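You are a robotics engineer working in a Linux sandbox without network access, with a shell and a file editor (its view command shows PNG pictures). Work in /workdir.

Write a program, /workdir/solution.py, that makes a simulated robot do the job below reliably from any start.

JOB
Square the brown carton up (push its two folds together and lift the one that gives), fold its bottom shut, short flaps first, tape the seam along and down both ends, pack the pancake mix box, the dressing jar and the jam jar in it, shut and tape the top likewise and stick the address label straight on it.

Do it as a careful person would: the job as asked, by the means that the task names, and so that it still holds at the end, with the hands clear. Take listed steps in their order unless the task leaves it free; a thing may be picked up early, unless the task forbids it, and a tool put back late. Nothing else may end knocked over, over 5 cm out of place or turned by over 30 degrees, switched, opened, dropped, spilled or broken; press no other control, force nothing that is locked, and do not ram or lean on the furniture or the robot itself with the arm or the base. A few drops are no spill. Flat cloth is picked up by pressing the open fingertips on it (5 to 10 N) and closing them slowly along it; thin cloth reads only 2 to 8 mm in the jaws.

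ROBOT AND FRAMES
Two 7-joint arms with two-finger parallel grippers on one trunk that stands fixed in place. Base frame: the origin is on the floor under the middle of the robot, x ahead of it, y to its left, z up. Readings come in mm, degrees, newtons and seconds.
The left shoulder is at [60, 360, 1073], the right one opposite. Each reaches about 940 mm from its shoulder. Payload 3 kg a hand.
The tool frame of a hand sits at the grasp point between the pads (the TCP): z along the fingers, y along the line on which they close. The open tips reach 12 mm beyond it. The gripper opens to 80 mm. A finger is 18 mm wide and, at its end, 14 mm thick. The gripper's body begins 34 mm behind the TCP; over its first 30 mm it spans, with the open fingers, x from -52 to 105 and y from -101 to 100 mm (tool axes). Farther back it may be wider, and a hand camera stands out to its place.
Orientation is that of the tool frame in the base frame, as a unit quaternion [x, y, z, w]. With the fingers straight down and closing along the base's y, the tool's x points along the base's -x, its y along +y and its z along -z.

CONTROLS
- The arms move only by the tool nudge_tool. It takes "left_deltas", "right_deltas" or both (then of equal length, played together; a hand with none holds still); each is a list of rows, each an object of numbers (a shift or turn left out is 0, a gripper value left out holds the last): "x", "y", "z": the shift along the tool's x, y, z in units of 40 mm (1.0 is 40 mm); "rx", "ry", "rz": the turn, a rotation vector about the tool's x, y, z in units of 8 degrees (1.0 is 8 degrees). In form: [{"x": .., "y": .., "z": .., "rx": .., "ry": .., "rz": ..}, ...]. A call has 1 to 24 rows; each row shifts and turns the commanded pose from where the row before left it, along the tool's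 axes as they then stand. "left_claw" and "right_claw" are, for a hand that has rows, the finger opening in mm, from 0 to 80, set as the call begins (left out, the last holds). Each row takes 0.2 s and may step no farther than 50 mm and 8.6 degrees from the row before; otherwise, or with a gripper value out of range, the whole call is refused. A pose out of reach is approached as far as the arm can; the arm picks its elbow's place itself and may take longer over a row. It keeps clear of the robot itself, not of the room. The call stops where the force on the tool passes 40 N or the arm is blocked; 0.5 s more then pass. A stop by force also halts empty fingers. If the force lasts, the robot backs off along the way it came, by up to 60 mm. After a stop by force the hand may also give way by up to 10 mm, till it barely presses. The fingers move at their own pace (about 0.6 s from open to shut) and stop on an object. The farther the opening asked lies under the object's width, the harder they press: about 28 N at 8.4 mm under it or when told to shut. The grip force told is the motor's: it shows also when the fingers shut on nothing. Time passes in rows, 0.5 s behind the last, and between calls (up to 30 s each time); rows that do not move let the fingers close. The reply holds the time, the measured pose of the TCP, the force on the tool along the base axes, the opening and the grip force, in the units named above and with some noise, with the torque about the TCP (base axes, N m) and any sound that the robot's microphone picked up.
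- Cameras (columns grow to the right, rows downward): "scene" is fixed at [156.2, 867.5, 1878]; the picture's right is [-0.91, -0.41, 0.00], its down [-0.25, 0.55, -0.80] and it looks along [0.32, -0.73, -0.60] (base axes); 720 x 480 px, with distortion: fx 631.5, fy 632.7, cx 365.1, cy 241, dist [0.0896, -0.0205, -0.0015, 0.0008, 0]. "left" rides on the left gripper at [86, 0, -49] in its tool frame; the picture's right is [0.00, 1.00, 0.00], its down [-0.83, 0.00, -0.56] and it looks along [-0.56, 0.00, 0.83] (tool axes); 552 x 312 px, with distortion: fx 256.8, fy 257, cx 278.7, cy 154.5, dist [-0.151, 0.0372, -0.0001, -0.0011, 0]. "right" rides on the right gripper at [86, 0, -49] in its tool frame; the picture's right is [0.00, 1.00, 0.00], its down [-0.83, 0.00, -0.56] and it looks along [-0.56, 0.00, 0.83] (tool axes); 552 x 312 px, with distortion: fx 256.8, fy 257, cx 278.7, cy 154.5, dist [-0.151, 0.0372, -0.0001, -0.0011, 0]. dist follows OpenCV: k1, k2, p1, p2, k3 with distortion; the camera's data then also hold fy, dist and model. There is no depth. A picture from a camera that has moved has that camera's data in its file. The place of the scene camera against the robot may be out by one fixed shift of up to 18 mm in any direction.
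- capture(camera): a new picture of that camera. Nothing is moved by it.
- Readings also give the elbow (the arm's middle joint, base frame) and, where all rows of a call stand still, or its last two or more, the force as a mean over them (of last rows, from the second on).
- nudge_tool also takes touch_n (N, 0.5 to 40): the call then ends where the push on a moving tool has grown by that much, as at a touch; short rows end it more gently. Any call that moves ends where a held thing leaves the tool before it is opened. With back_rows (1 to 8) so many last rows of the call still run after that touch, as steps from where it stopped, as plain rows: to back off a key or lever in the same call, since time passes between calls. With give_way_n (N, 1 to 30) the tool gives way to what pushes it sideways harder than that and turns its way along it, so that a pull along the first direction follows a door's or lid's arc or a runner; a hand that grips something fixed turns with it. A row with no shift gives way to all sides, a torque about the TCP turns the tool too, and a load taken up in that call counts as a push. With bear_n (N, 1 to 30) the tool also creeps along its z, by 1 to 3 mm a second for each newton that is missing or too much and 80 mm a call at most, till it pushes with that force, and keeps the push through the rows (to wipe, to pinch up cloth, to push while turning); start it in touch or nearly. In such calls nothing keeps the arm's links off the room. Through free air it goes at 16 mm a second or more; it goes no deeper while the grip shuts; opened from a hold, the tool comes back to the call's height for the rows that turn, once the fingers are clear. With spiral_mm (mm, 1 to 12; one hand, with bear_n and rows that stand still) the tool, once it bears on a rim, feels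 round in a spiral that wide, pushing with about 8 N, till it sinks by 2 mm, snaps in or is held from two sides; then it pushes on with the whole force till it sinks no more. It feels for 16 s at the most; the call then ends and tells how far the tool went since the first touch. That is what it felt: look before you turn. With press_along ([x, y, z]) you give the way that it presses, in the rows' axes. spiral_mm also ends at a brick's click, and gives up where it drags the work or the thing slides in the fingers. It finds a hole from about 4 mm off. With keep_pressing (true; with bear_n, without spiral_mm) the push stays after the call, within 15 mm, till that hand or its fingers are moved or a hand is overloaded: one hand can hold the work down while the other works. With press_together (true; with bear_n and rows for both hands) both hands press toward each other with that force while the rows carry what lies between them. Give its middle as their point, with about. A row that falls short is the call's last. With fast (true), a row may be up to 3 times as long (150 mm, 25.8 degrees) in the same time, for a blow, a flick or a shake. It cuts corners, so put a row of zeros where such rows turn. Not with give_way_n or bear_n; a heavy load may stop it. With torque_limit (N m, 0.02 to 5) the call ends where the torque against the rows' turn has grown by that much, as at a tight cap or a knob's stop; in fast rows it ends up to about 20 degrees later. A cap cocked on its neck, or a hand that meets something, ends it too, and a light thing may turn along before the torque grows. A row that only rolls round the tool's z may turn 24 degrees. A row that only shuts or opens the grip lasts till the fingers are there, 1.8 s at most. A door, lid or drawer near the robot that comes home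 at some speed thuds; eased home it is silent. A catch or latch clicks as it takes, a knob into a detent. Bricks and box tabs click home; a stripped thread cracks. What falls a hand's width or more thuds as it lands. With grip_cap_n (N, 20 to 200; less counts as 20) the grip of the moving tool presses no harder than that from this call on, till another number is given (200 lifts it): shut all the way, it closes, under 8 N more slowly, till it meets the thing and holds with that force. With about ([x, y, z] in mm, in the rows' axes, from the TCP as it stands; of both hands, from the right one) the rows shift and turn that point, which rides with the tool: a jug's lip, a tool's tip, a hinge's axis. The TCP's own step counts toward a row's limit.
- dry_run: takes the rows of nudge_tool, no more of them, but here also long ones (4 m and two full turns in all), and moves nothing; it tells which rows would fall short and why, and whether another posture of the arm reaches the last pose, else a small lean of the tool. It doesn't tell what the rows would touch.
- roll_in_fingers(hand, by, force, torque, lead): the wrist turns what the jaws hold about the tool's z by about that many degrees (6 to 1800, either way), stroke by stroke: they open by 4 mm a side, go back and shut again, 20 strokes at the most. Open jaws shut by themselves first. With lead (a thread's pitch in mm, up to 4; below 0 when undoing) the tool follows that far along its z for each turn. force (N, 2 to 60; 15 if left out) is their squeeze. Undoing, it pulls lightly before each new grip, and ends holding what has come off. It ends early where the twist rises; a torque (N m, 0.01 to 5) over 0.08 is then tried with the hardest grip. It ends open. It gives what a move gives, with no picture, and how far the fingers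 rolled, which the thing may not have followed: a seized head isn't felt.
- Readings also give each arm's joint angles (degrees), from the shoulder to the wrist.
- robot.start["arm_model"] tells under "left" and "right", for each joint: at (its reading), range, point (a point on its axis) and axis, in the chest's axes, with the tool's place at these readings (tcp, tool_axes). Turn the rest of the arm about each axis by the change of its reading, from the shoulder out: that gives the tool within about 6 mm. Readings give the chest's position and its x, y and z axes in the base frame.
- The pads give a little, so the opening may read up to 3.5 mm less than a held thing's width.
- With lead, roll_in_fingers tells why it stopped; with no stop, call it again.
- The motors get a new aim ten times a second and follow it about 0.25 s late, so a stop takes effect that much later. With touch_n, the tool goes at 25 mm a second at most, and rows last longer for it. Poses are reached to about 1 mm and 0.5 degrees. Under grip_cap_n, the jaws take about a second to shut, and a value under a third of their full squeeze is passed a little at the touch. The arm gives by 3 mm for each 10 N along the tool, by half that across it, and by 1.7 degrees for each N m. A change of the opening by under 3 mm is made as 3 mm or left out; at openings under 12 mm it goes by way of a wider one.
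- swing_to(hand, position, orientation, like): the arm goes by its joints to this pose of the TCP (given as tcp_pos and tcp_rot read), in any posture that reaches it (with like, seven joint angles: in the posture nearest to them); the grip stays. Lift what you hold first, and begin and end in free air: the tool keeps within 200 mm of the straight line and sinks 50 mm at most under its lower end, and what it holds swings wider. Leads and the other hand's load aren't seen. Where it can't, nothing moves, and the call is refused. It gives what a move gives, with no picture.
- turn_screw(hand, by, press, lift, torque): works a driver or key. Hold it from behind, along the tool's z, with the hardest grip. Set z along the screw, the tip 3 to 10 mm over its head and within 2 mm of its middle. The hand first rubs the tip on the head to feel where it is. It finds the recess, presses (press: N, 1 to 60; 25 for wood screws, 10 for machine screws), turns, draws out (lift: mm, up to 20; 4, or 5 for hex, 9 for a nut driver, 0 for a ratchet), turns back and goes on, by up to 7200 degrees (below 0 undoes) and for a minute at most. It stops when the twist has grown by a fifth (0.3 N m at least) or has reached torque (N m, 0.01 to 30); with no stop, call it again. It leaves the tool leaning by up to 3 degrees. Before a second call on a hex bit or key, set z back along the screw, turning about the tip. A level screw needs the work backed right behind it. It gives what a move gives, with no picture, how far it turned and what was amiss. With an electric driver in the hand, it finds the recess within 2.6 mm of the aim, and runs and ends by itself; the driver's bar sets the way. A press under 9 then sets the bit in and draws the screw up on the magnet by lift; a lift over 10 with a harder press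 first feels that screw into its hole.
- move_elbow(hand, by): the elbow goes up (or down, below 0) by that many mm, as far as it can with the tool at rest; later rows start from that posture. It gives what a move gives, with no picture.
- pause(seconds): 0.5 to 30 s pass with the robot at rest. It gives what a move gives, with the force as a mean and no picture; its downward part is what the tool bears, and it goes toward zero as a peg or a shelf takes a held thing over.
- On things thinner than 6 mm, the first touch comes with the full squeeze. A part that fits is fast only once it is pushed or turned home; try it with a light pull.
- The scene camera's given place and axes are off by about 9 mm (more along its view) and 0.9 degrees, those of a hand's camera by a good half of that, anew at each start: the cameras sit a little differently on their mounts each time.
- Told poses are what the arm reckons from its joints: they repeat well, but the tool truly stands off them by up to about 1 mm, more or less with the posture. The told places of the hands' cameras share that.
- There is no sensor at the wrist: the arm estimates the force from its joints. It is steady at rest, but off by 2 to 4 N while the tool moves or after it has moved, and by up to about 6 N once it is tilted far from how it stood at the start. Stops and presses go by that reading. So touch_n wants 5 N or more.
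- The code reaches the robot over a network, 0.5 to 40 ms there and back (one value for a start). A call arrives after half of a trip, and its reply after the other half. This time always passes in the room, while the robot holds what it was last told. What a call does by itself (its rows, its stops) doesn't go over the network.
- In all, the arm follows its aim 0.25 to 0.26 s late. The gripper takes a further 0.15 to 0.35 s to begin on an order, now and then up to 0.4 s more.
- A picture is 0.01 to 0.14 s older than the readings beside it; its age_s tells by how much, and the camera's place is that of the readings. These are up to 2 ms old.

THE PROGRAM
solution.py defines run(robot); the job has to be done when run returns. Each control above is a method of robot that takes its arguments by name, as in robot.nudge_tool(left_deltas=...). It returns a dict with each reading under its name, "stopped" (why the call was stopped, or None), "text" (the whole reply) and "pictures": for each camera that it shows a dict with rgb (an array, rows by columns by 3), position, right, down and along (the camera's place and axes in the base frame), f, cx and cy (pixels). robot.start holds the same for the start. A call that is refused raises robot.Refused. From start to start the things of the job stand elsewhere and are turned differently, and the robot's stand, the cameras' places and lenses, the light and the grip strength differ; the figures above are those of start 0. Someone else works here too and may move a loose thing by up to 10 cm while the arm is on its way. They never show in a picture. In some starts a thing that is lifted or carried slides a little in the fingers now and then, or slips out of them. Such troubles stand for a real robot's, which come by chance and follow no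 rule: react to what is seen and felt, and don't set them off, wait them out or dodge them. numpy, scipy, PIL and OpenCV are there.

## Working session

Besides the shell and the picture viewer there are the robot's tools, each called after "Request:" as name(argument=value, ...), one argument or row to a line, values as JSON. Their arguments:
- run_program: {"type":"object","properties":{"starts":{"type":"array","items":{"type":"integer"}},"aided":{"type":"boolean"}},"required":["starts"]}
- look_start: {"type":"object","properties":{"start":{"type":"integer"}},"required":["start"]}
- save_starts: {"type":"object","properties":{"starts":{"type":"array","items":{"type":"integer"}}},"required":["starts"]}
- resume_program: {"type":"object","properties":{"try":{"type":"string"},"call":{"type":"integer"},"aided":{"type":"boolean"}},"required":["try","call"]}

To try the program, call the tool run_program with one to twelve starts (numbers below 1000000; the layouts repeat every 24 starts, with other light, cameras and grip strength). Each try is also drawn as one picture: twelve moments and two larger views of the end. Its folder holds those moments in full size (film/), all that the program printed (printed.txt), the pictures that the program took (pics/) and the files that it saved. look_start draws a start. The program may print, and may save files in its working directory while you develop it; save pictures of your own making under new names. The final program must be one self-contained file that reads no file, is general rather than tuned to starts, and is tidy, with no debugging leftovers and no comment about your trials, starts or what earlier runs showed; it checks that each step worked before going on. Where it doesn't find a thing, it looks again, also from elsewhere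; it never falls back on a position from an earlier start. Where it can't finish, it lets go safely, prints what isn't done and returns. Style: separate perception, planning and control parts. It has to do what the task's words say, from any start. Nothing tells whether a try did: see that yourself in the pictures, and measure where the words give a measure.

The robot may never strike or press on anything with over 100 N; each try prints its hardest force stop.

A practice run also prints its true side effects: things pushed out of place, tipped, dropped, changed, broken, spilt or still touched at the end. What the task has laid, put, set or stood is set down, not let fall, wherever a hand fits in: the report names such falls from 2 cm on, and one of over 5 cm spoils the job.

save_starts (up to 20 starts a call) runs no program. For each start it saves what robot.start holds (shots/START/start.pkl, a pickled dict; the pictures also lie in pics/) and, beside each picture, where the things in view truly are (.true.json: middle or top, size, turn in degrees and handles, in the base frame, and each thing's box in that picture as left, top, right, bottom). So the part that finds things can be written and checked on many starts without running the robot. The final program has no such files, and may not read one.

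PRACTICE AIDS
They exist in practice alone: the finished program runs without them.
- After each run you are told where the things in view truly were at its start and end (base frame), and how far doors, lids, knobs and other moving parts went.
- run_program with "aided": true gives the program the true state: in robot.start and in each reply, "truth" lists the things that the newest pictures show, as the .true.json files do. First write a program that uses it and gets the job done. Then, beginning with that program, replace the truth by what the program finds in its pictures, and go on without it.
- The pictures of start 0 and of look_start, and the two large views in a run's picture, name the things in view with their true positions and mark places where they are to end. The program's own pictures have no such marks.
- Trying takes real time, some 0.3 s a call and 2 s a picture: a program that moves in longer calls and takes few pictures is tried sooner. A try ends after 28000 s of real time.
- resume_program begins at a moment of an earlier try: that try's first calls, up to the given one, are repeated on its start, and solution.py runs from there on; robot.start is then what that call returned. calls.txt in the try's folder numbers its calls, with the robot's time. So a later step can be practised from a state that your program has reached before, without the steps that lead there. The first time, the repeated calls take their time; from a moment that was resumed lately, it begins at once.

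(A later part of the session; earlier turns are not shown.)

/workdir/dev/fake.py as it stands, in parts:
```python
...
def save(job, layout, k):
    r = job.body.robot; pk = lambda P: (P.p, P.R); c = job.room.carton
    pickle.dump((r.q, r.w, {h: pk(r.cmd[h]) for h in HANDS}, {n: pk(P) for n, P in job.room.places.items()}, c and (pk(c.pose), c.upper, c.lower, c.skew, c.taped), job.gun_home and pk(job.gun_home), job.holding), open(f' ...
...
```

Request:
run_program(
  starts=[125,128,130,134,135,137,138,139,140,142],
)

```text
start 125: the program ran to its end; ended at 1785 s after 869 calls; force stops 0; side effects: none; picture: runs/095_start125/film.png
truly, at the start (base frame, mm): brown carton middle [681.0, -242.0, 742.0], turned -102.0 degrees; pancake mix box middle [648.0, -35.0, 761.0], turned 104.0 degrees; brown carton inside top [637.0, -233.0, 818.0], turned -102.0 degrees; dressing jar middle [801.0, -81.0, 772.0], turned 121.0 degrees; jam jar middle [775.0, 87.0, 772.0], turned 156.0 degrees; address label middle [646.0, -572.0, 815.0], turned -94.0 degrees; brown carton back bottom flap middle [563.0, -371.0, 751.0], turned to 0.0 degrees (shut 90.0, open 0.0); brown carton right bottom flap middle [561.0, -401.0, 744.0], turned to -0.0 degrees (shut 90.0, open 0.0); brown carton front bottom flap middle [594.0, -224.0, 742.0], turned to 0.0 degrees (shut 90.0, open 0.0); brown carton back wall middle [650.0, -389.0, 751.0], turned to 178.0 degrees (shut 90.0, open 0.0); brown carton left bottom flap middle [604.0, -196.0, 748.0], turned to 0.0 degrees (shut 90.0, open 0.0); brown carton right wall middle [644.0, -419.0, 744.0], turned to 2.0 degrees (shut 90.0, open 0.0); brown carton left wall middle [687.0, -213.0, 748.0], turned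 to 2.0 degrees (shut 90.0, open 0.0); brown carton back top flap middle [737.0, -407.0, 751.0], turned to 0.0 degrees (shut 90.0, open 0.0); label feeder middle [672.0, -574.0, 777.0], turned -94.0 degrees; brown carton front top flap middle [768.0, -260.0, 742.0], turned to 0.0 degrees (shut 90.0, open 0.0)
truly, at the end (base frame, mm): brown carton middle [649.0, -283.0, 792.0], turned 177.0 degrees; dressing jar middle [710.0, -210.0, 780.0], turned 94.0 degrees; jam jar middle [596.0, -202.0, 780.0], turned -78.0 degrees; address label middle [658.0, -171.0, 845.0], turned -93.0 degrees; label feeder middle [673.0, -574.0, 777.0], turned -93.0 degrees; brown carton front top flap middle [651.0, -245.0, 843.0], turned to 90.1 degrees (shut 90.0, open 0.0); brown carton right top flap middle [582.0, -201.0, 839.0], turned to 90.0 degrees (shut 90.0, open 0.0)
truly, parts that move: brown carton back bottom flap turns from 90 (shut) to 0 (open) degrees: 0 at the start, -1.1 to 90.3 on the way, 90 at the end; brown carton right bottom flap turns from 90 (shut) to 0 (open) degrees: -0 at the start, -0 to 110.1 on the way, 89.7 at the end; brown carton front bottom flap turns from 90 (shut) to 0 (open) degrees: 0 at the start, -1.4 to 90.3 on the way, 90 at the end; brown carton back wall turns from 90 (shut) to 0 (open) degrees: 178 at the start, 45 to 178 on the way, 92.1 at the end; brown carton left bottom flap turns from 90 (shut) to 0 (open) degrees: 0 at the start, 0 to 110 on the way, 89.7 at the end; brown carton right wall turns from 90 (shut) to 0 (open) degrees: 2 at the start, 2 to 135 on the way, 87.9 at the end; brown carton left wall turns from 90 (shut) to 0 (open) degrees: 2 at the start, 2 to 135 on the way, 87.9 at the end; brown carton back top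 flap turns from 90 (shut) to 0 (open) degrees: 0 at the start, -97.8 to 90.3 on the way, 90.3 at the end

start 128: the program ran to its end; ended at 1455 s after 717 calls; force stops 0; side effects: none; picture: runs/095_start128/film.png
truly, at the start (base frame, mm): brown carton middle [707.0, -255.0, 742.0], turned -90.0 degrees; pancake mix box middle [601.0, -49.0, 761.0], turned 147.0 degrees; brown carton inside top [662.0, -255.0, 818.0], turned -90.0 degrees; dressing jar middle [758.0, -20.0, 772.0], turned -17.0 degrees; jam jar middle [836.0, 36.0, 772.0], turned 50.0 degrees; address label middle [687.0, -615.0, 815.0], turned -90.0 degrees; brown carton back bottom flap middle [618.0, -405.0, 751.0], turned to 0.0 degrees (shut 90.0, open 0.0); brown carton front bottom flap middle [618.0, -255.0, 742.0], turned to 0.0 degrees (shut 90.0, open 0.0); brown carton right bottom flap middle [622.0, -435.0, 744.0], turned to -0.0 degrees (shut 90.0, open 0.0); brown carton left bottom flap middle [622.0, -225.0, 748.0], turned to 0.0 degrees (shut 90.0, open 0.0); brown carton back wall middle [707.0, -405.0, 751.0], turned to 178.0 degrees (shut 90.0, open 0.0); brown carton right wall middle [707.0, -435.0, 744.0], turned to 2.0 degrees (shut 90.0, open 0.0); brown carton left wall middle [707.0, -225.0, 748.0], turned to 2.0 degrees (shut 90.0, open 0.0)
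truly, at the end (base frame, mm): brown carton middle [643.0, -282.0, 792.0], turned 178.0 degrees; dressing jar middle [703.0, -203.0, 780.0], turned 58.0 degrees; jam jar middle [585.0, -204.0, 780.0], turned 157.0 degrees; address label middle [651.0, -169.0, 845.0], turned -92.0 degrees; brown carton front top flap middle [645.0, -244.0, 843.0], turned to 90.1 degrees (shut 90.0, open 0.0); brown carton right top flap middle [575.0, -201.0, 839.0], turned to 89.9 degrees (shut 90.0, open 0.0); label feeder middle [713.0, -615.0, 777.0], turned -90.0 degrees
truly, parts that move: brown carton back bottom flap turns from 90 (shut) to 0 (open) degrees: 0 at the start, -1.7 to 90.3 on the way, 90 at the end; brown carton front bottom flap turns from 90 (shut) to 0 (open) degrees: 0 at the start, -1 to 90.3 on the way, 90 at the end; brown carton right bottom flap turns from 90 (shut) to 0 (open) degrees: -0 at the start, -0.1 to 108.3 on the way, 89.7 at the end; brown carton left bottom flap turns from 90 (shut) to 0 (open) degrees: 0 at the start, 0 to 108.4 on the way, 89.7 at the end; brown carton back wall turns from 90 (shut) to 0 (open) degrees: 178 at the start, 45 to 178 on the way, 92.3 at the end; brown carton right wall turns from 90 (shut) to 0 (open) degrees: 2 at the start, 2 to 135 on the way, 87.7 at the end; brown carton left wall turns from 90 (shut) to 0 (open) degrees: 2 at the start, 2 to 135 on the way, 87.7 at the end; brown carton back top flap turns from 90 (shut) to 0 (open) degrees: 0 at the start, -98.2 to 90.3 on the way, 90.2 at the end

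start 130: the program ran to its end; ended at 1391 s after 695 calls; force stops 1, the hardest at 40 N; side effects: none; picture: runs/095_start130/film.png
truly, at the start (base frame, mm): brown carton middle [681.0, -280.0, 742.0], turned -62.0 degrees; pancake mix box middle [621.0, 47.0, 761.0], turned -8.0 degrees; brown carton inside top [642.0, -301.0, 818.0], turned -62.0 degrees; dressing jar middle [804.0, -62.0, 772.0], turned 24.0 degrees; jam jar middle [730.0, 26.0, 772.0], turned 54.0 degrees; address label middle [661.0, -644.0, 815.0], turned -69.0 degrees; brown carton front bottom flap middle [603.0, -322.0, 742.0], turned to 0.0 degrees (shut 90.0, open 0.0); brown carton back bottom flap middle [672.0, -454.0, 751.0], turned to 0.0 degrees (shut 90.0, open 0.0); brown carton left bottom flap middle [592.0, -293.0, 748.0], turned to 0.0 degrees (shut 90.0, open 0.0); brown carton left wall middle [668.0, -254.0, 748.0], turned to 2.0 degrees (shut 90.0, open 0.0); brown carton left top flap middle [743.0, -214.0, 748.0], turned to 0.0 degrees (shut 90.0, open 0.0); label feeder middle [685.0, -635.0, 777.0], turned -69.0 degrees; brown carton front top flap middle [760.0, -239.0, 742.0], turned to 0.0 degrees (shut 90.0, open 0.0); brown carton back wall middle [751.0, -413.0, 751.0], turned to 178.0 degrees (shut 90.0, open 0.0); leaflet middle [960.0, -99.0, 885.0], turned -87.0 degrees
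truly, at the end (base frame, mm): brown carton middle [648.0, -278.0, 792.0], turned 179.0 degrees; pancake mix box middle [647.0, -196.0, 764.0], turned 89.0 degrees; brown carton inside top [650.0, -201.0, 748.0], turned 179.0 degrees; dressing jar middle [706.0, -198.0, 780.0], turned 132.0 degrees; jam jar middle [587.0, -198.0, 780.0], turned -98.0 degrees; address label middle [653.0, -165.0, 845.0], turned -91.0 degrees; label feeder middle [686.0, -635.0, 777.0], turned -68.0 degrees; brown carton front top flap middle [649.0, -240.0, 843.0], turned to 90.1 degrees (shut 90.0, open 0.0); brown carton right top flap middle [579.0, -198.0, 839.0], turned to 89.9 degrees (shut 90.0, open 0.0)
truly, parts that move: brown carton front bottom flap turns from 90 (shut) to 0 (open) degrees: 0 at the start, -1.3 to 90.3 on the way, 90 at the end; brown carton back bottom flap turns from 90 (shut) to 0 (open) degrees: 0 at the start, -1.9 to 90.3 on the way, 90 at the end; brown carton left bottom flap turns from 90 (shut) to 0 (open) degrees: 0 at the start, 0 to 110.5 on the way, 89.7 at the end; brown carton left wall turns from 90 (shut) to 0 (open) degrees: 2 at the start, 2 to 135 on the way, 87.7 at the end; brown carton left top flap turns from 90 (shut) to 0 (open) degrees: 0 at the start, -0.9 to 109.7 on the way, 89.9 at the end; brown carton front top flap turns from 90 (shut) to 0 (open) degrees: 0 at the start, -98.3 to 90.3 on the way, 90.1 at the end; brown carton back wall turns from 90 (shut) to 0 (open) degrees: 178 at the start, 45 to 178 on the way, 92.3 at the end; brown carton back top flap turns from 90 (shut) to 0 (open) degrees: 0 at the start, -97.6 to 90.3 on the way, 90.2 at the end

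start 134: the program ran to its end; ended at 1346 s after 660 calls; force stops 0; side effects: none; picture: runs/095_start134/film.png
truly, at the start (base frame, mm): brown carton middle [707.0, -255.0, 742.0], turned -90.0 degrees; pancake mix box middle [665.0, 72.0, 761.0], turned -45.0 degrees; brown carton inside top [662.0, -255.0, 818.0], turned -90.0 degrees; dressing jar middle [810.0, -85.0, 772.0], turned 26.0 degrees; jam jar middle [774.0, 36.0, 772.0], turned -124.0 degrees; address label middle [687.0, -615.0, 815.0], turned -90.0 degrees; brown carton back bottom flap middle [618.0, -405.0, 751.0], turned to 0.0 degrees (shut 90.0, open 0.0); brown carton right bottom flap middle [622.0, -435.0, 744.0], turned to -0.0 degrees (shut 90.0, open 0.0); brown carton front bottom flap middle [618.0, -255.0, 742.0], turned to 0.0 degrees (shut 90.0, open 0.0); brown carton left bottom flap middle [622.0, -225.0, 748.0], turned to 0.0 degrees (shut 90.0, open 0.0); brown carton back wall middle [707.0, -405.0, 751.0], turned to 178.0 degrees (shut 90.0, open 0.0); brown carton right wall middle [707.0, -435.0, 744.0], turned to 2.0 degrees (shut 90.0, open 0.0); brown carton left wall middle [707.0, -225.0, 748.0], turned to 2.0 degrees (shut 90.0, open 0.0)
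truly, at the end (base frame, mm): brown carton middle [647.0, -283.0, 792.0], turned 179.0 degrees; pancake mix box middle [646.0, -207.0, 764.0], turned -90.0 degrees; brown carton inside top [648.0, -206.0, 748.0], turned 179.0 degrees; dressing jar middle [704.0, -207.0, 780.0], turned 94.0 degrees; jam jar middle [588.0, -206.0, 780.0], turned 26.0 degrees; address label middle [654.0, -169.0, 845.0], turned -91.0 degrees; brown carton front top flap middle [648.0, -245.0, 843.0], turned to 90.1 degrees (shut 90.0, open 0.0); brown carton right top flap middle [577.0, -204.0, 839.0], turned to 89.9 degrees (shut 90.0, open 0.0); label feeder middle [713.0, -615.0, 777.0], turned -90.0 degrees
truly, parts that move: brown carton back bottom flap turns from 90 (shut) to 0 (open) degrees: 0 at the start, -0.9 to 90.3 on the way, 90 at the end; brown carton right bottom flap turns from 90 (shut) to 0 (open) degrees: -0 at the start, -0.1 to 109 on the way, 89.7 at the end; brown carton front bottom flap turns from 90 (shut) to 0 (open) degrees: 0 at the start, -1 to 90.3 on the way, 90 at the end; brown carton left bottom flap turns from 90 (shut) to 0 (open) degrees: 0 at the start, 0 to 109.3 on the way, 89.7 at the end; brown carton back wall turns from 90 (shut) to 0 (open) degrees: 178 at the start, 45.1 to 178 on the way, 92.3 at the end; brown carton right wall turns from 90 (shut) to 0 (open) degrees: 2 at the start, 2 to 134.9 on the way, 87.7 at the end; brown carton left wall turns from 90 (shut) to 0 (open) degrees: 2 at the start, 2 to 134.9 on the way, 87.7 at the end; brown carton back top flap turns from 90 (shut) to 0 (open) degrees: 0 at the start, -97.5 to 90.3 on the way, 90.2 at the end

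start 135: the program ran to its end; ended at 1375 s after 684 calls; force stops 0; side effects: none; picture: runs/095_start135/film.png
truly, at the start (base frame, mm): brown carton middle [679.0, -294.0, 742.0], turned -80.0 degrees; pancake mix box middle [665.0, 43.0, 761.0], turned 87.0 degrees; brown carton inside top [635.0, -302.0, 818.0], turned -80.0 degrees; dressing jar middle [762.0, 36.0, 772.0], turned 27.0 degrees; jam jar middle [787.0, -50.0, 772.0], turned 74.0 degrees; address label middle [693.0, -642.0, 815.0], turned -106.0 degrees; brown carton front bottom flap middle [591.0, -309.0, 742.0], turned to 0.0 degrees (shut 90.0, open 0.0); brown carton left bottom flap middle [590.0, -279.0, 748.0], turned to 0.0 degrees (shut 90.0, open 0.0); brown carton back bottom flap middle [616.0, -457.0, 751.0], turned to 0.0 degrees (shut 90.0, open 0.0); brown carton right bottom flap middle [625.0, -486.0, 744.0], turned to -0.0 degrees (shut 90.0, open 0.0); brown carton left wall middle [674.0, -265.0, 748.0], turned to 2.0 degrees (shut 90.0, open 0.0); brown carton back wall middle [703.0, -442.0, 751.0], turned to 178.0 degrees (shut 90.0, open 0.0); brown carton right wall middle [708.0, -472.0, 744.0], turned to 2.0 degrees (shut 90.0, open 0.0); leaflet middle [931.0, -157.0, 885.0], turned -94.0 degrees; brown carton left top flap middle [757.0, -251.0, 748.0], turned to 0.0 degrees (shut 90.0, open 0.0); brown carton front top flap middle [766.0, -280.0, 742.0], turned to 0.0 degrees (shut 90.0, open 0.0)
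truly, at the end (base frame, mm): brown carton middle [650.0, -284.0, 792.0], turned 179.0 degrees; pancake mix box middle [648.0, -207.0, 764.0], turned -91.0 degrees; brown carton inside top [651.0, -207.0, 748.0], turned 179.0 degrees; dressing jar middle [708.0, -208.0, 780.0], turned 37.0 degrees; jam jar middle [588.0, -208.0, 780.0], turned -35.0 degrees; address label middle [654.0, -172.0, 845.0], turned -91.0 degrees; brown carton right top flap middle [579.0, -205.0, 839.0], turned to 89.9 degrees (shut 90.0, open 0.0); brown carton front top flap middle [650.0, -246.0, 843.0], turned to 90.1 degrees (shut 90.0, open 0.0)
truly, parts that move: brown carton front bottom flap turns from 90 (shut) to 0 (open) degrees: 0 at the start, -1.9 to 90.3 on the way, 90 at the end; brown carton left bottom flap turns from 90 (shut) to 0 (open) degrees: 0 at the start, 0 to 110.4 on the way, 89.7 at the end; brown carton back bottom flap turns from 90 (shut) to 0 (open) degrees: 0 at the start, -1.3 to 90.3 on the way, 90 at the end; brown carton right bottom flap turns from 90 (shut) to 0 (open) degrees: -0 at the start, -0 to 110.7 on the way, 89.7 at the end; brown carton left wall turns from 90 (shut) to 0 (open) degrees: 2 at the start, 2 to 135 on the way, 87.5 at the end; brown carton back wall turns from 90 (shut) to 0 (open) degrees: 178 at the start, 45 to 178 on the way, 92.5 at the end; brown carton right wall turns from 90 (shut) to 0 (open) degrees: 2 at the start, 2 to 135 on the way, 87.5 at the end; brown carton left top flap turns from 90 (shut) to 0 (open) degrees: 0 at the start, -0.7 to 109.3 on the way, 89.9 at the end

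start 137: the program ran to its end; ended at 1380 s after 687 calls; force stops 0; side effects: none; picture: runs/095_start137/film.png
truly, at the start (base frame, mm): brown carton middle [707.0, -255.0, 742.0], turned -90.0 degrees; pancake mix box middle [634.0, 26.0, 761.0], turned 146.0 degrees; brown carton inside top [662.0, -255.0, 818.0], turned -90.0 degrees; dressing jar middle [829.0, -26.0, 772.0], turned 117.0 degrees; jam jar middle [788.0, 70.0, 772.0], turned -89.0 degrees; address label middle [687.0, -615.0, 815.0], turned -90.0 degrees; brown carton back bottom flap middle [618.0, -405.0, 751.0], turned to 0.0 degrees (shut 90.0, open 0.0); brown carton front bottom flap middle [618.0, -255.0, 742.0], turned to 0.0 degrees (shut 90.0, open 0.0); brown carton left bottom flap middle [622.0, -225.0, 748.0], turned to 0.0 degrees (shut 90.0, open 0.0); brown carton right bottom flap middle [622.0, -435.0, 744.0], turned to -0.0 degrees (shut 90.0, open 0.0); brown carton back wall middle [707.0, -405.0, 751.0], turned to 178.0 degrees (shut 90.0, open 0.0); brown carton left wall middle [707.0, -225.0, 748.0], turned to 2.0 degrees (shut 90.0, open 0.0); brown carton right wall middle [707.0, -435.0, 744.0], turned to 2.0 degrees (shut 90.0, open 0.0); brown carton back top flap middle [796.0, -405.0, 751.0], turned to 0.0 degrees (shut 90.0, open 0.0)
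truly, at the end (base frame, mm): brown carton middle [645.0, -288.0, 792.0], turned 178.0 degrees; pancake mix box middle [647.0, -208.0, 764.0], turned 88.0 degrees; dressing jar middle [705.0, -207.0, 780.0], turned 168.0 degrees; jam jar middle [590.0, -208.0, 780.0], turned 36.0 degrees; address label middle [654.0, -175.0, 845.0], turned -92.0 degrees; brown carton front top flap middle [646.0, -250.0, 843.0], turned to 90.1 degrees (shut 90.0, open 0.0); brown carton right top flap middle [577.0, -207.0, 839.0], turned to 89.9 degrees (shut 90.0, open 0.0); label feeder middle [713.0, -615.0, 777.0], turned -90.0 degrees
truly, parts that move: brown carton back bottom flap turns from 90 (shut) to 0 (open) degrees: 0 at the start, -1.8 to 90.3 on the way, 90 at the end; brown carton front bottom flap turns from 90 (shut) to 0 (open) degrees: 0 at the start, -0.5 to 90.3 on the way, 90 at the end; brown carton left bottom flap turns from 90 (shut) to 0 (open) degrees: 0 at the start, 0 to 108.5 on the way, 89.7 at the end; brown carton right bottom flap turns from 90 (shut) to 0 (open) degrees: -0 at the start, -0.2 to 108.9 on the way, 89.7 at the end; brown carton back wall turns from 90 (shut) to 0 (open) degrees: 178 at the start, 45 to 178 on the way, 92.2 at the end; brown carton left wall turns from 90 (shut) to 0 (open) degrees: 2 at the start, 2 to 135 on the way, 87.8 at the end; brown carton right wall turns from 90 (shut) to 0 (open) degrees: 2 at the start, 2 to 135 on the way, 87.8 at the end; brown carton back top flap turns from 90 (shut) to 0 (open) degrees: 0 at the start, -97.6 to 90.3 on the way, 90.2 at the end

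start 138: the program ran to its end; ended at 1509 s after 763 calls; force stops 0; side effects: none; picture: runs/095_start138/film.png
truly, at the start (base frame, mm): brown carton middle [664.0, -209.0, 742.0], turned -78.0 degrees; pancake mix box middle [614.0, -4.0, 761.0], turned -79.0 degrees; brown carton inside top [620.0, -218.0, 818.0], turned -78.0 degrees; dressing jar middle [795.0, -48.0, 772.0], turned 93.0 degrees; jam jar middle [715.0, 15.0, 772.0], turned 140.0 degrees; address label middle [637.0, -576.0, 815.0], turned -97.0 degrees; brown carton back bottom flap middle [608.0, -374.0, 751.0], turned to 0.0 degrees (shut 90.0, open 0.0); label feeder middle [663.0, -579.0, 777.0], turned -97.0 degrees; brown carton back wall middle [695.0, -356.0, 751.0], turned to 178.0 degrees (shut 90.0, open 0.0); brown carton front bottom flap middle [577.0, -227.0, 742.0], turned to 0.0 degrees (shut 90.0, open 0.0); brown carton left bottom flap middle [575.0, -197.0, 748.0], turned to 0.0 degrees (shut 90.0, open 0.0); brown carton back top flap middle [782.0, -338.0, 751.0], turned to 0.0 degrees (shut 90.0, open 0.0); brown carton left wall middle [658.0, -179.0, 748.0], turned to 2.0 degrees (shut 90.0, open 0.0)
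truly, at the end (base frame, mm): brown carton middle [647.0, -284.0, 792.0], turned 179.0 degrees; dressing jar middle [704.0, -208.0, 780.0], turned -177.0 degrees; jam jar middle [589.0, -208.0, 780.0], turned -15.0 degrees; address label middle [646.0, -173.0, 845.0], turned -91.0 degrees; label feeder middle [663.0, -580.0, 777.0], turned -97.0 degrees; brown carton front top flap middle [647.0, -246.0, 843.0], turned to 90.1 degrees (shut 90.0, open 0.0); brown carton right top flap middle [576.0, -205.0, 839.0], turned to 89.9 degrees (shut 90.0, open 0.0)
truly, parts that move: brown carton back bottom flap turns from 90 (shut) to 0 (open) degrees: 0 at the start, -1.7 to 90.3 on the way, 90 at the end; brown carton back wall turns from 90 (shut) to 0 (open) degrees: 178 at the start, 45 to 178 on the way, 92.3 at the end; brown carton front bottom flap turns from 90 (shut) to 0 (open) degrees: 0 at the start, -1.2 to 90.3 on the way, 90 at the end; brown carton left bottom flap turns from 90 (shut) to 0 (open) degrees: 0 at the start, 0 to 109.1 on the way, 89.7 at the end; brown carton back top flap turns from 90 (shut) to 0 (open) degrees: 0 at the start, -97 to 90.3 on the way, 90.2 at the end; brown carton left wall turns from 90 (shut) to 0 (open) degrees: 2 at the start, 2 to 135 on the way, 87.7 at the end; brown carton left top flap turns from 90 (shut) to 0 (open) degrees: 0 at the start, -0.8 to 108.9 on the way, 89.9 at the end; brown carton front top flap turns from 90 (shut) to 0 (open) degrees: 0 at the start, -99.3 to 90.3 on the way, 90.1 at the end

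start 139: the program ran to its end; ended at 1745 s after 888 calls; force stops 0; side effects: none; picture: runs/095_start139/film.png
truly, at the start (base frame, mm): brown carton middle [698.0, -269.0, 742.0], turned -74.0 degrees; pancake mix box middle [786.0, 38.0, 761.0], turned 53.0 degrees; brown carton inside top [655.0, -282.0, 818.0], turned -74.0 degrees; dressing jar middle [692.0, -98.0, 772.0], turned 27.0 degrees; jam jar middle [665.0, -20.0, 772.0], turned -177.0 degrees; address label middle [731.0, -594.0, 815.0], turned -71.0 degrees; brown carton back bottom flap middle [654.0, -438.0, 751.0], turned to 0.0 degrees (shut 90.0, open 0.0); brown carton front bottom flap middle [612.0, -294.0, 742.0], turned to 0.0 degrees (shut 90.0, open 0.0); brown carton left bottom flap middle [608.0, -264.0, 748.0], turned to 0.0 degrees (shut 90.0, open 0.0); brown carton back wall middle [739.0, -413.0, 751.0], turned to 178.0 degrees (shut 90.0, open 0.0); brown carton left wall middle [689.0, -241.0, 748.0], turned to 2.0 degrees (shut 90.0, open 0.0); label feeder middle [756.0, -586.0, 777.0], turned -71.0 degrees
truly, at the end (base frame, mm): brown carton middle [650.0, -286.0, 792.0], turned 179.0 degrees; pancake mix box middle [650.0, -209.0, 764.0], turned 90.0 degrees; address label middle [655.0, -172.0, 845.0], turned -90.0 degrees; brown carton right top flap middle [579.0, -207.0, 839.0], turned to 89.8 degrees (shut 90.0, open 0.0); brown carton front top flap middle [651.0, -248.0, 843.0], turned to 90.1 degrees (shut 90.0, open 0.0)
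truly, parts that move: brown carton back bottom flap turns from 90 (shut) to 0 (open) degrees: 0 at the start, -1.8 to 90.3 on the way, 90 at the end; brown carton front bottom flap turns from 90 (shut) to 0 (open) degrees: 0 at the start, -0.6 to 90.3 on the way, 90 at the end; brown carton left bottom flap turns from 90 (shut) to 0 (open) degrees: 0 at the start, 0 to 104.3 on the way, 89.7 at the end; brown carton back wall turns from 90 (shut) to 0 (open) degrees: 178 at the start, 45 to 178 on the way, 92.5 at the end; brown carton left wall turns from 90 (shut) to 0 (open) degrees: 2 at the start, 2 to 135 on the way, 87.5 at the end; brown carton back top flap turns from 90 (shut) to 0 (open) degrees: 0 at the start, -97.8 to 90.3 on the way, 90.1 at the end; brown carton left top flap turns from 90 (shut) to 0 (open) degrees: 0 at the start, -1.7 to 109.7 on the way, 89.8 at the end; brown carton front top flap turns from 90 (shut) to 0 (open) degrees: 0 at the start, -98.1 to 90.3 on the way, 90.1 at the end

start 140: the program ran to its end; ended at 1498 s after 749 calls; force stops 0; side effects: none; picture: runs/095_start140/film.png
truly, at the start (base frame, mm): brown carton middle [665.0, -221.0, 742.0], turned -81.0 degrees; pancake mix box middle [663.0, -49.0, 761.0], turned 3.0 degrees; brown carton inside top [621.0, -227.0, 818.0], turned -81.0 degrees; dressing jar middle [641.0, 65.0, 772.0], turned -3.0 degrees; jam jar middle [833.0, 58.0, 772.0], turned -115.0 degrees; address label middle [731.0, -588.0, 815.0], turned -119.0 degrees; brown carton back bottom flap middle [600.0, -382.0, 751.0], turned to 0.0 degrees (shut 90.0, open 0.0); brown carton back wall middle [688.0, -369.0, 751.0], turned to 178.0 degrees (shut 90.0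, open 0.0); brown carton front bottom flap middle [578.0, -234.0, 742.0], turned to 0.0 degrees (shut 90.0, open 0.0); brown carton left bottom flap middle [577.0, -204.0, 748.0], turned to 0.0 degrees (shut 90.0, open 0.0); label feeder middle [754.0, -600.0, 777.0], turned -119.0 degrees; brown carton back top flap middle [776.0, -356.0, 751.0], turned to 0.0 degrees (shut 90.0, open 0.0); brown carton left wall middle [661.0, -191.0, 748.0], turned to 2.0 degrees (shut 90.0, open 0.0)
truly, at the end (base frame, mm): brown carton middle [649.0, -285.0, 792.0], turned 178.0 degrees; pancake mix box middle [650.0, -209.0, 764.0], turned 89.0 degrees; dressing jar middle [712.0, -211.0, 780.0], turned -62.0 degrees; jam jar middle [592.0, -208.0, 780.0], turned -167.0 degrees; address label middle [656.0, -171.0, 845.0], turned -91.0 degrees; brown carton front top flap middle [650.0, -247.0, 843.0], turned to 90.1 degrees (shut 90.0, open 0.0); brown carton right top flap middle [579.0, -205.0, 839.0], turned to 89.9 degrees (shut 90.0, open 0.0)
truly, parts that move: brown carton back bottom flap turns from 90 (shut) to 0 (open) degrees: 0 at the start, -1.5 to 90.3 on the way, 90 at the end; brown carton back wall turns from 90 (shut) to 0 (open) degrees: 178 at the start, 45 to 178 on the way, 92.2 at the end; brown carton front bottom flap turns from 90 (shut) to 0 (open) degrees: 0 at the start, -0.8 to 90.3 on the way, 90 at the end; brown carton left bottom flap turns from 90 (shut) to 0 (open) degrees: 0 at the start, 0 to 103.7 on the way, 89.7 at the end; brown carton back top flap turns from 90 (shut) to 0 (open) degrees: 0 at the start, -97.4 to 90.3 on the way, 90.2 at the end; brown carton left wall turns from 90 (shut) to 0 (open) degrees: 2 at the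 start, 2 to 135 on the way, 87.8 at the end; brown carton left top flap turns from 90 (shut) to 0 (open) degrees: 0 at the start, -1.7 to 108.3 on the way, 89.9 at the end; brown carton front top flap turns from 90 (shut) to 0 (open) degrees: 0 at the start, -97.9 to 90.3 on the way, 90.1 at the end

start 142: the program ran to its end; ended at 1353 s after 693 calls; force stops 0; side effects: none; picture: runs/095_start142/film.png
truly, at the start (base frame, mm): brown carton middle [684.0, -274.0, 742.0], turned -98.0 degrees; pancake mix box middle [663.0, -23.0, 761.0], turned 93.0 degrees; brown carton inside top [640.0, -267.0, 818.0], turned -98.0 degrees; dressing jar middle [791.0, -18.0, 772.0], turned -115.0 degrees; jam jar middle [788.0, 71.0, 772.0], turned -69.0 degrees; address label middle [662.0, -632.0, 815.0], turned -82.0 degrees; brown carton back bottom flap middle [576.0, -410.0, 751.0], turned to 0.0 degrees (shut 90.0, open 0.0); brown carton back wall middle [664.0, -422.0, 751.0], turned to 178.0 degrees (shut 90.0, open 0.0); label feeder middle [688.0, -628.0, 777.0], turned -82.0 degrees; brown carton front bottom flap middle [597.0, -261.0, 742.0], turned to 0.0 degrees (shut 90.0, open 0.0); brown carton back top flap middle [752.0, -434.0, 751.0], turned to 0.0 degrees (shut 90.0, open 0.0); brown carton left bottom flap middle [605.0, -232.0, 748.0], turned to 0.0 degrees (shut 90.0, open 0.0); brown carton left wall middle [689.0, -244.0, 748.0], turned to 2.0 degrees (shut 90.0, open 0.0)
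truly, at the end (base frame, mm): brown carton middle [647.0, -293.0, 792.0], turned 179.0 degrees; dressing jar middle [706.0, -211.0, 780.0], turned -64.0 degrees; jam jar middle [591.0, -216.0, 780.0], turned 57.0 degrees; address label middle [656.0, -179.0, 845.0], turned -91.0 degrees; brown carton right top flap middle [577.0, -214.0, 839.0], turned to 89.9 degrees (shut 90.0, open 0.0); brown carton front top flap middle [648.0, -255.0, 843.0], turned to 90.1 degrees (shut 90.0, open 0.0); label feeder middle [688.0, -628.0, 777.0], turned -82.0 degrees; brown carton right wall middle [539.0, -214.0, 792.0], turned to 87.8 degrees (shut 90.0, open 0.0)
truly, parts that move: brown carton back bottom flap turns from 90 (shut) to 0 (open) degrees: 0 at the start, -2 to 90.3 on the way, 90 at the end; brown carton back wall turns from 90 (shut) to 0 (open) degrees: 178 at the start, 45 to 178 on the way, 92.2 at the end; brown carton front bottom flap turns from 90 (shut) to 0 (open) degrees: 0 at the start, -0.4 to 90.3 on the way, 90 at the end; brown carton back top flap turns from 90 (shut) to 0 (open) degrees: 0 at the start, -97.5 to 90.3 on the way, 90.2 at the end; brown carton left bottom flap turns from 90 (shut) to 0 (open) degrees: 0 at the start, 0 to 104.8 on the way, 89.7 at the end; brown carton left wall turns from 90 (shut) to 0 (open) degrees: 2 at the start, 2 to 135 on the way, 87.8 at the end; brown carton front top flap turns from 90 (shut) to 0 (open) degrees: 0 at the start, -98.7 to 90.3 on the way, 90.1 at the end; brown carton left top flap turns from 90 (shut) to 0 (open) degrees: 0 at the start, -0.5 to 109.1 on the way, 89.9 at the end
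```

```bash
cd /workdir; cmp solution.py runs/095_start125/solution.py && echo same; cat runs/095_start*/printed.txt | head; timeout 15 python3 -c "
import glob
from PIL import Image
M=Image.new('RGB',(2000,1080))
for i,d in enumerate(sorted(glob.glob('runs/095_start*'))):
    M.paste(Image.open(sorted(glob.glob(d+'/film/*.png'))[-1]).convert('RGB').crop((110,40,610,400)),(i%4*500,i//4*360))
M.save('tmp/end95.png')"
```

```text
same
```

View /workdir/tmp/end95.png

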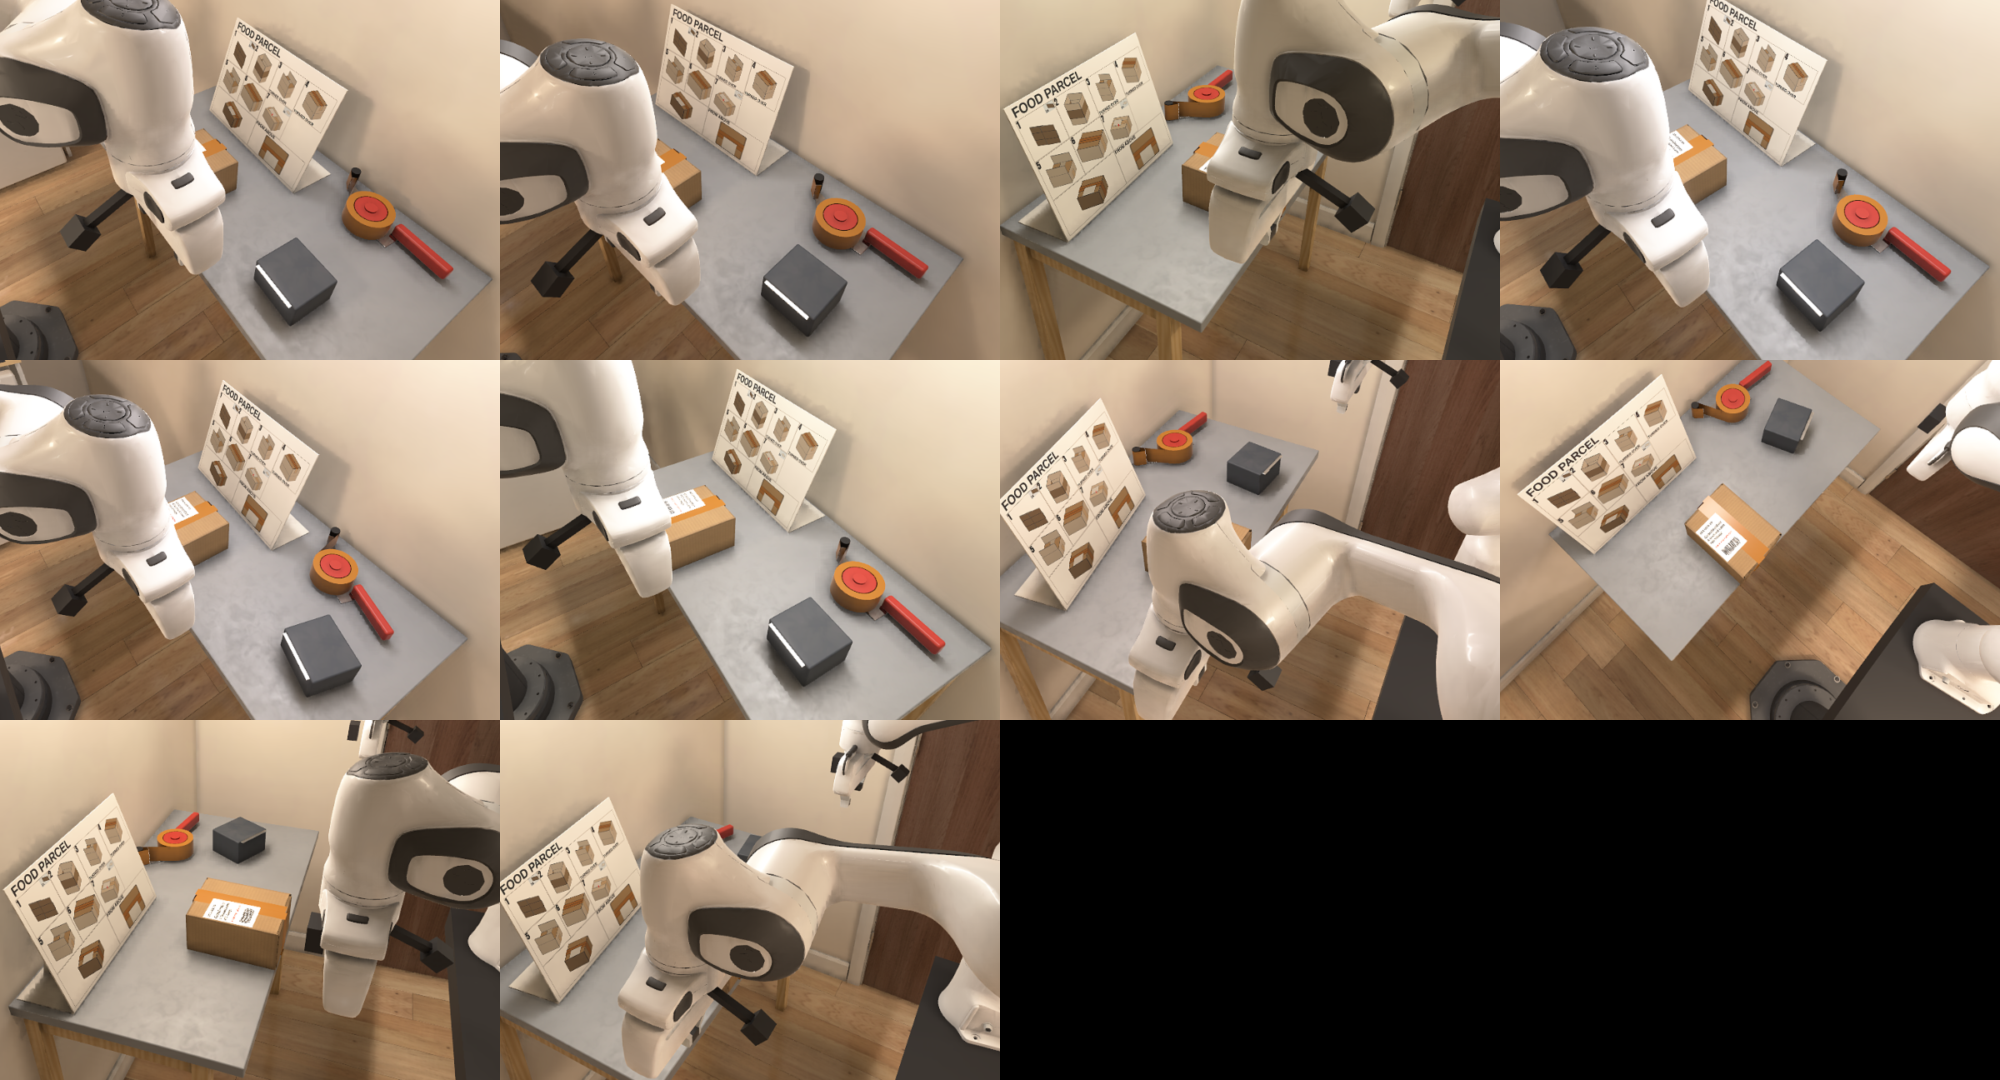

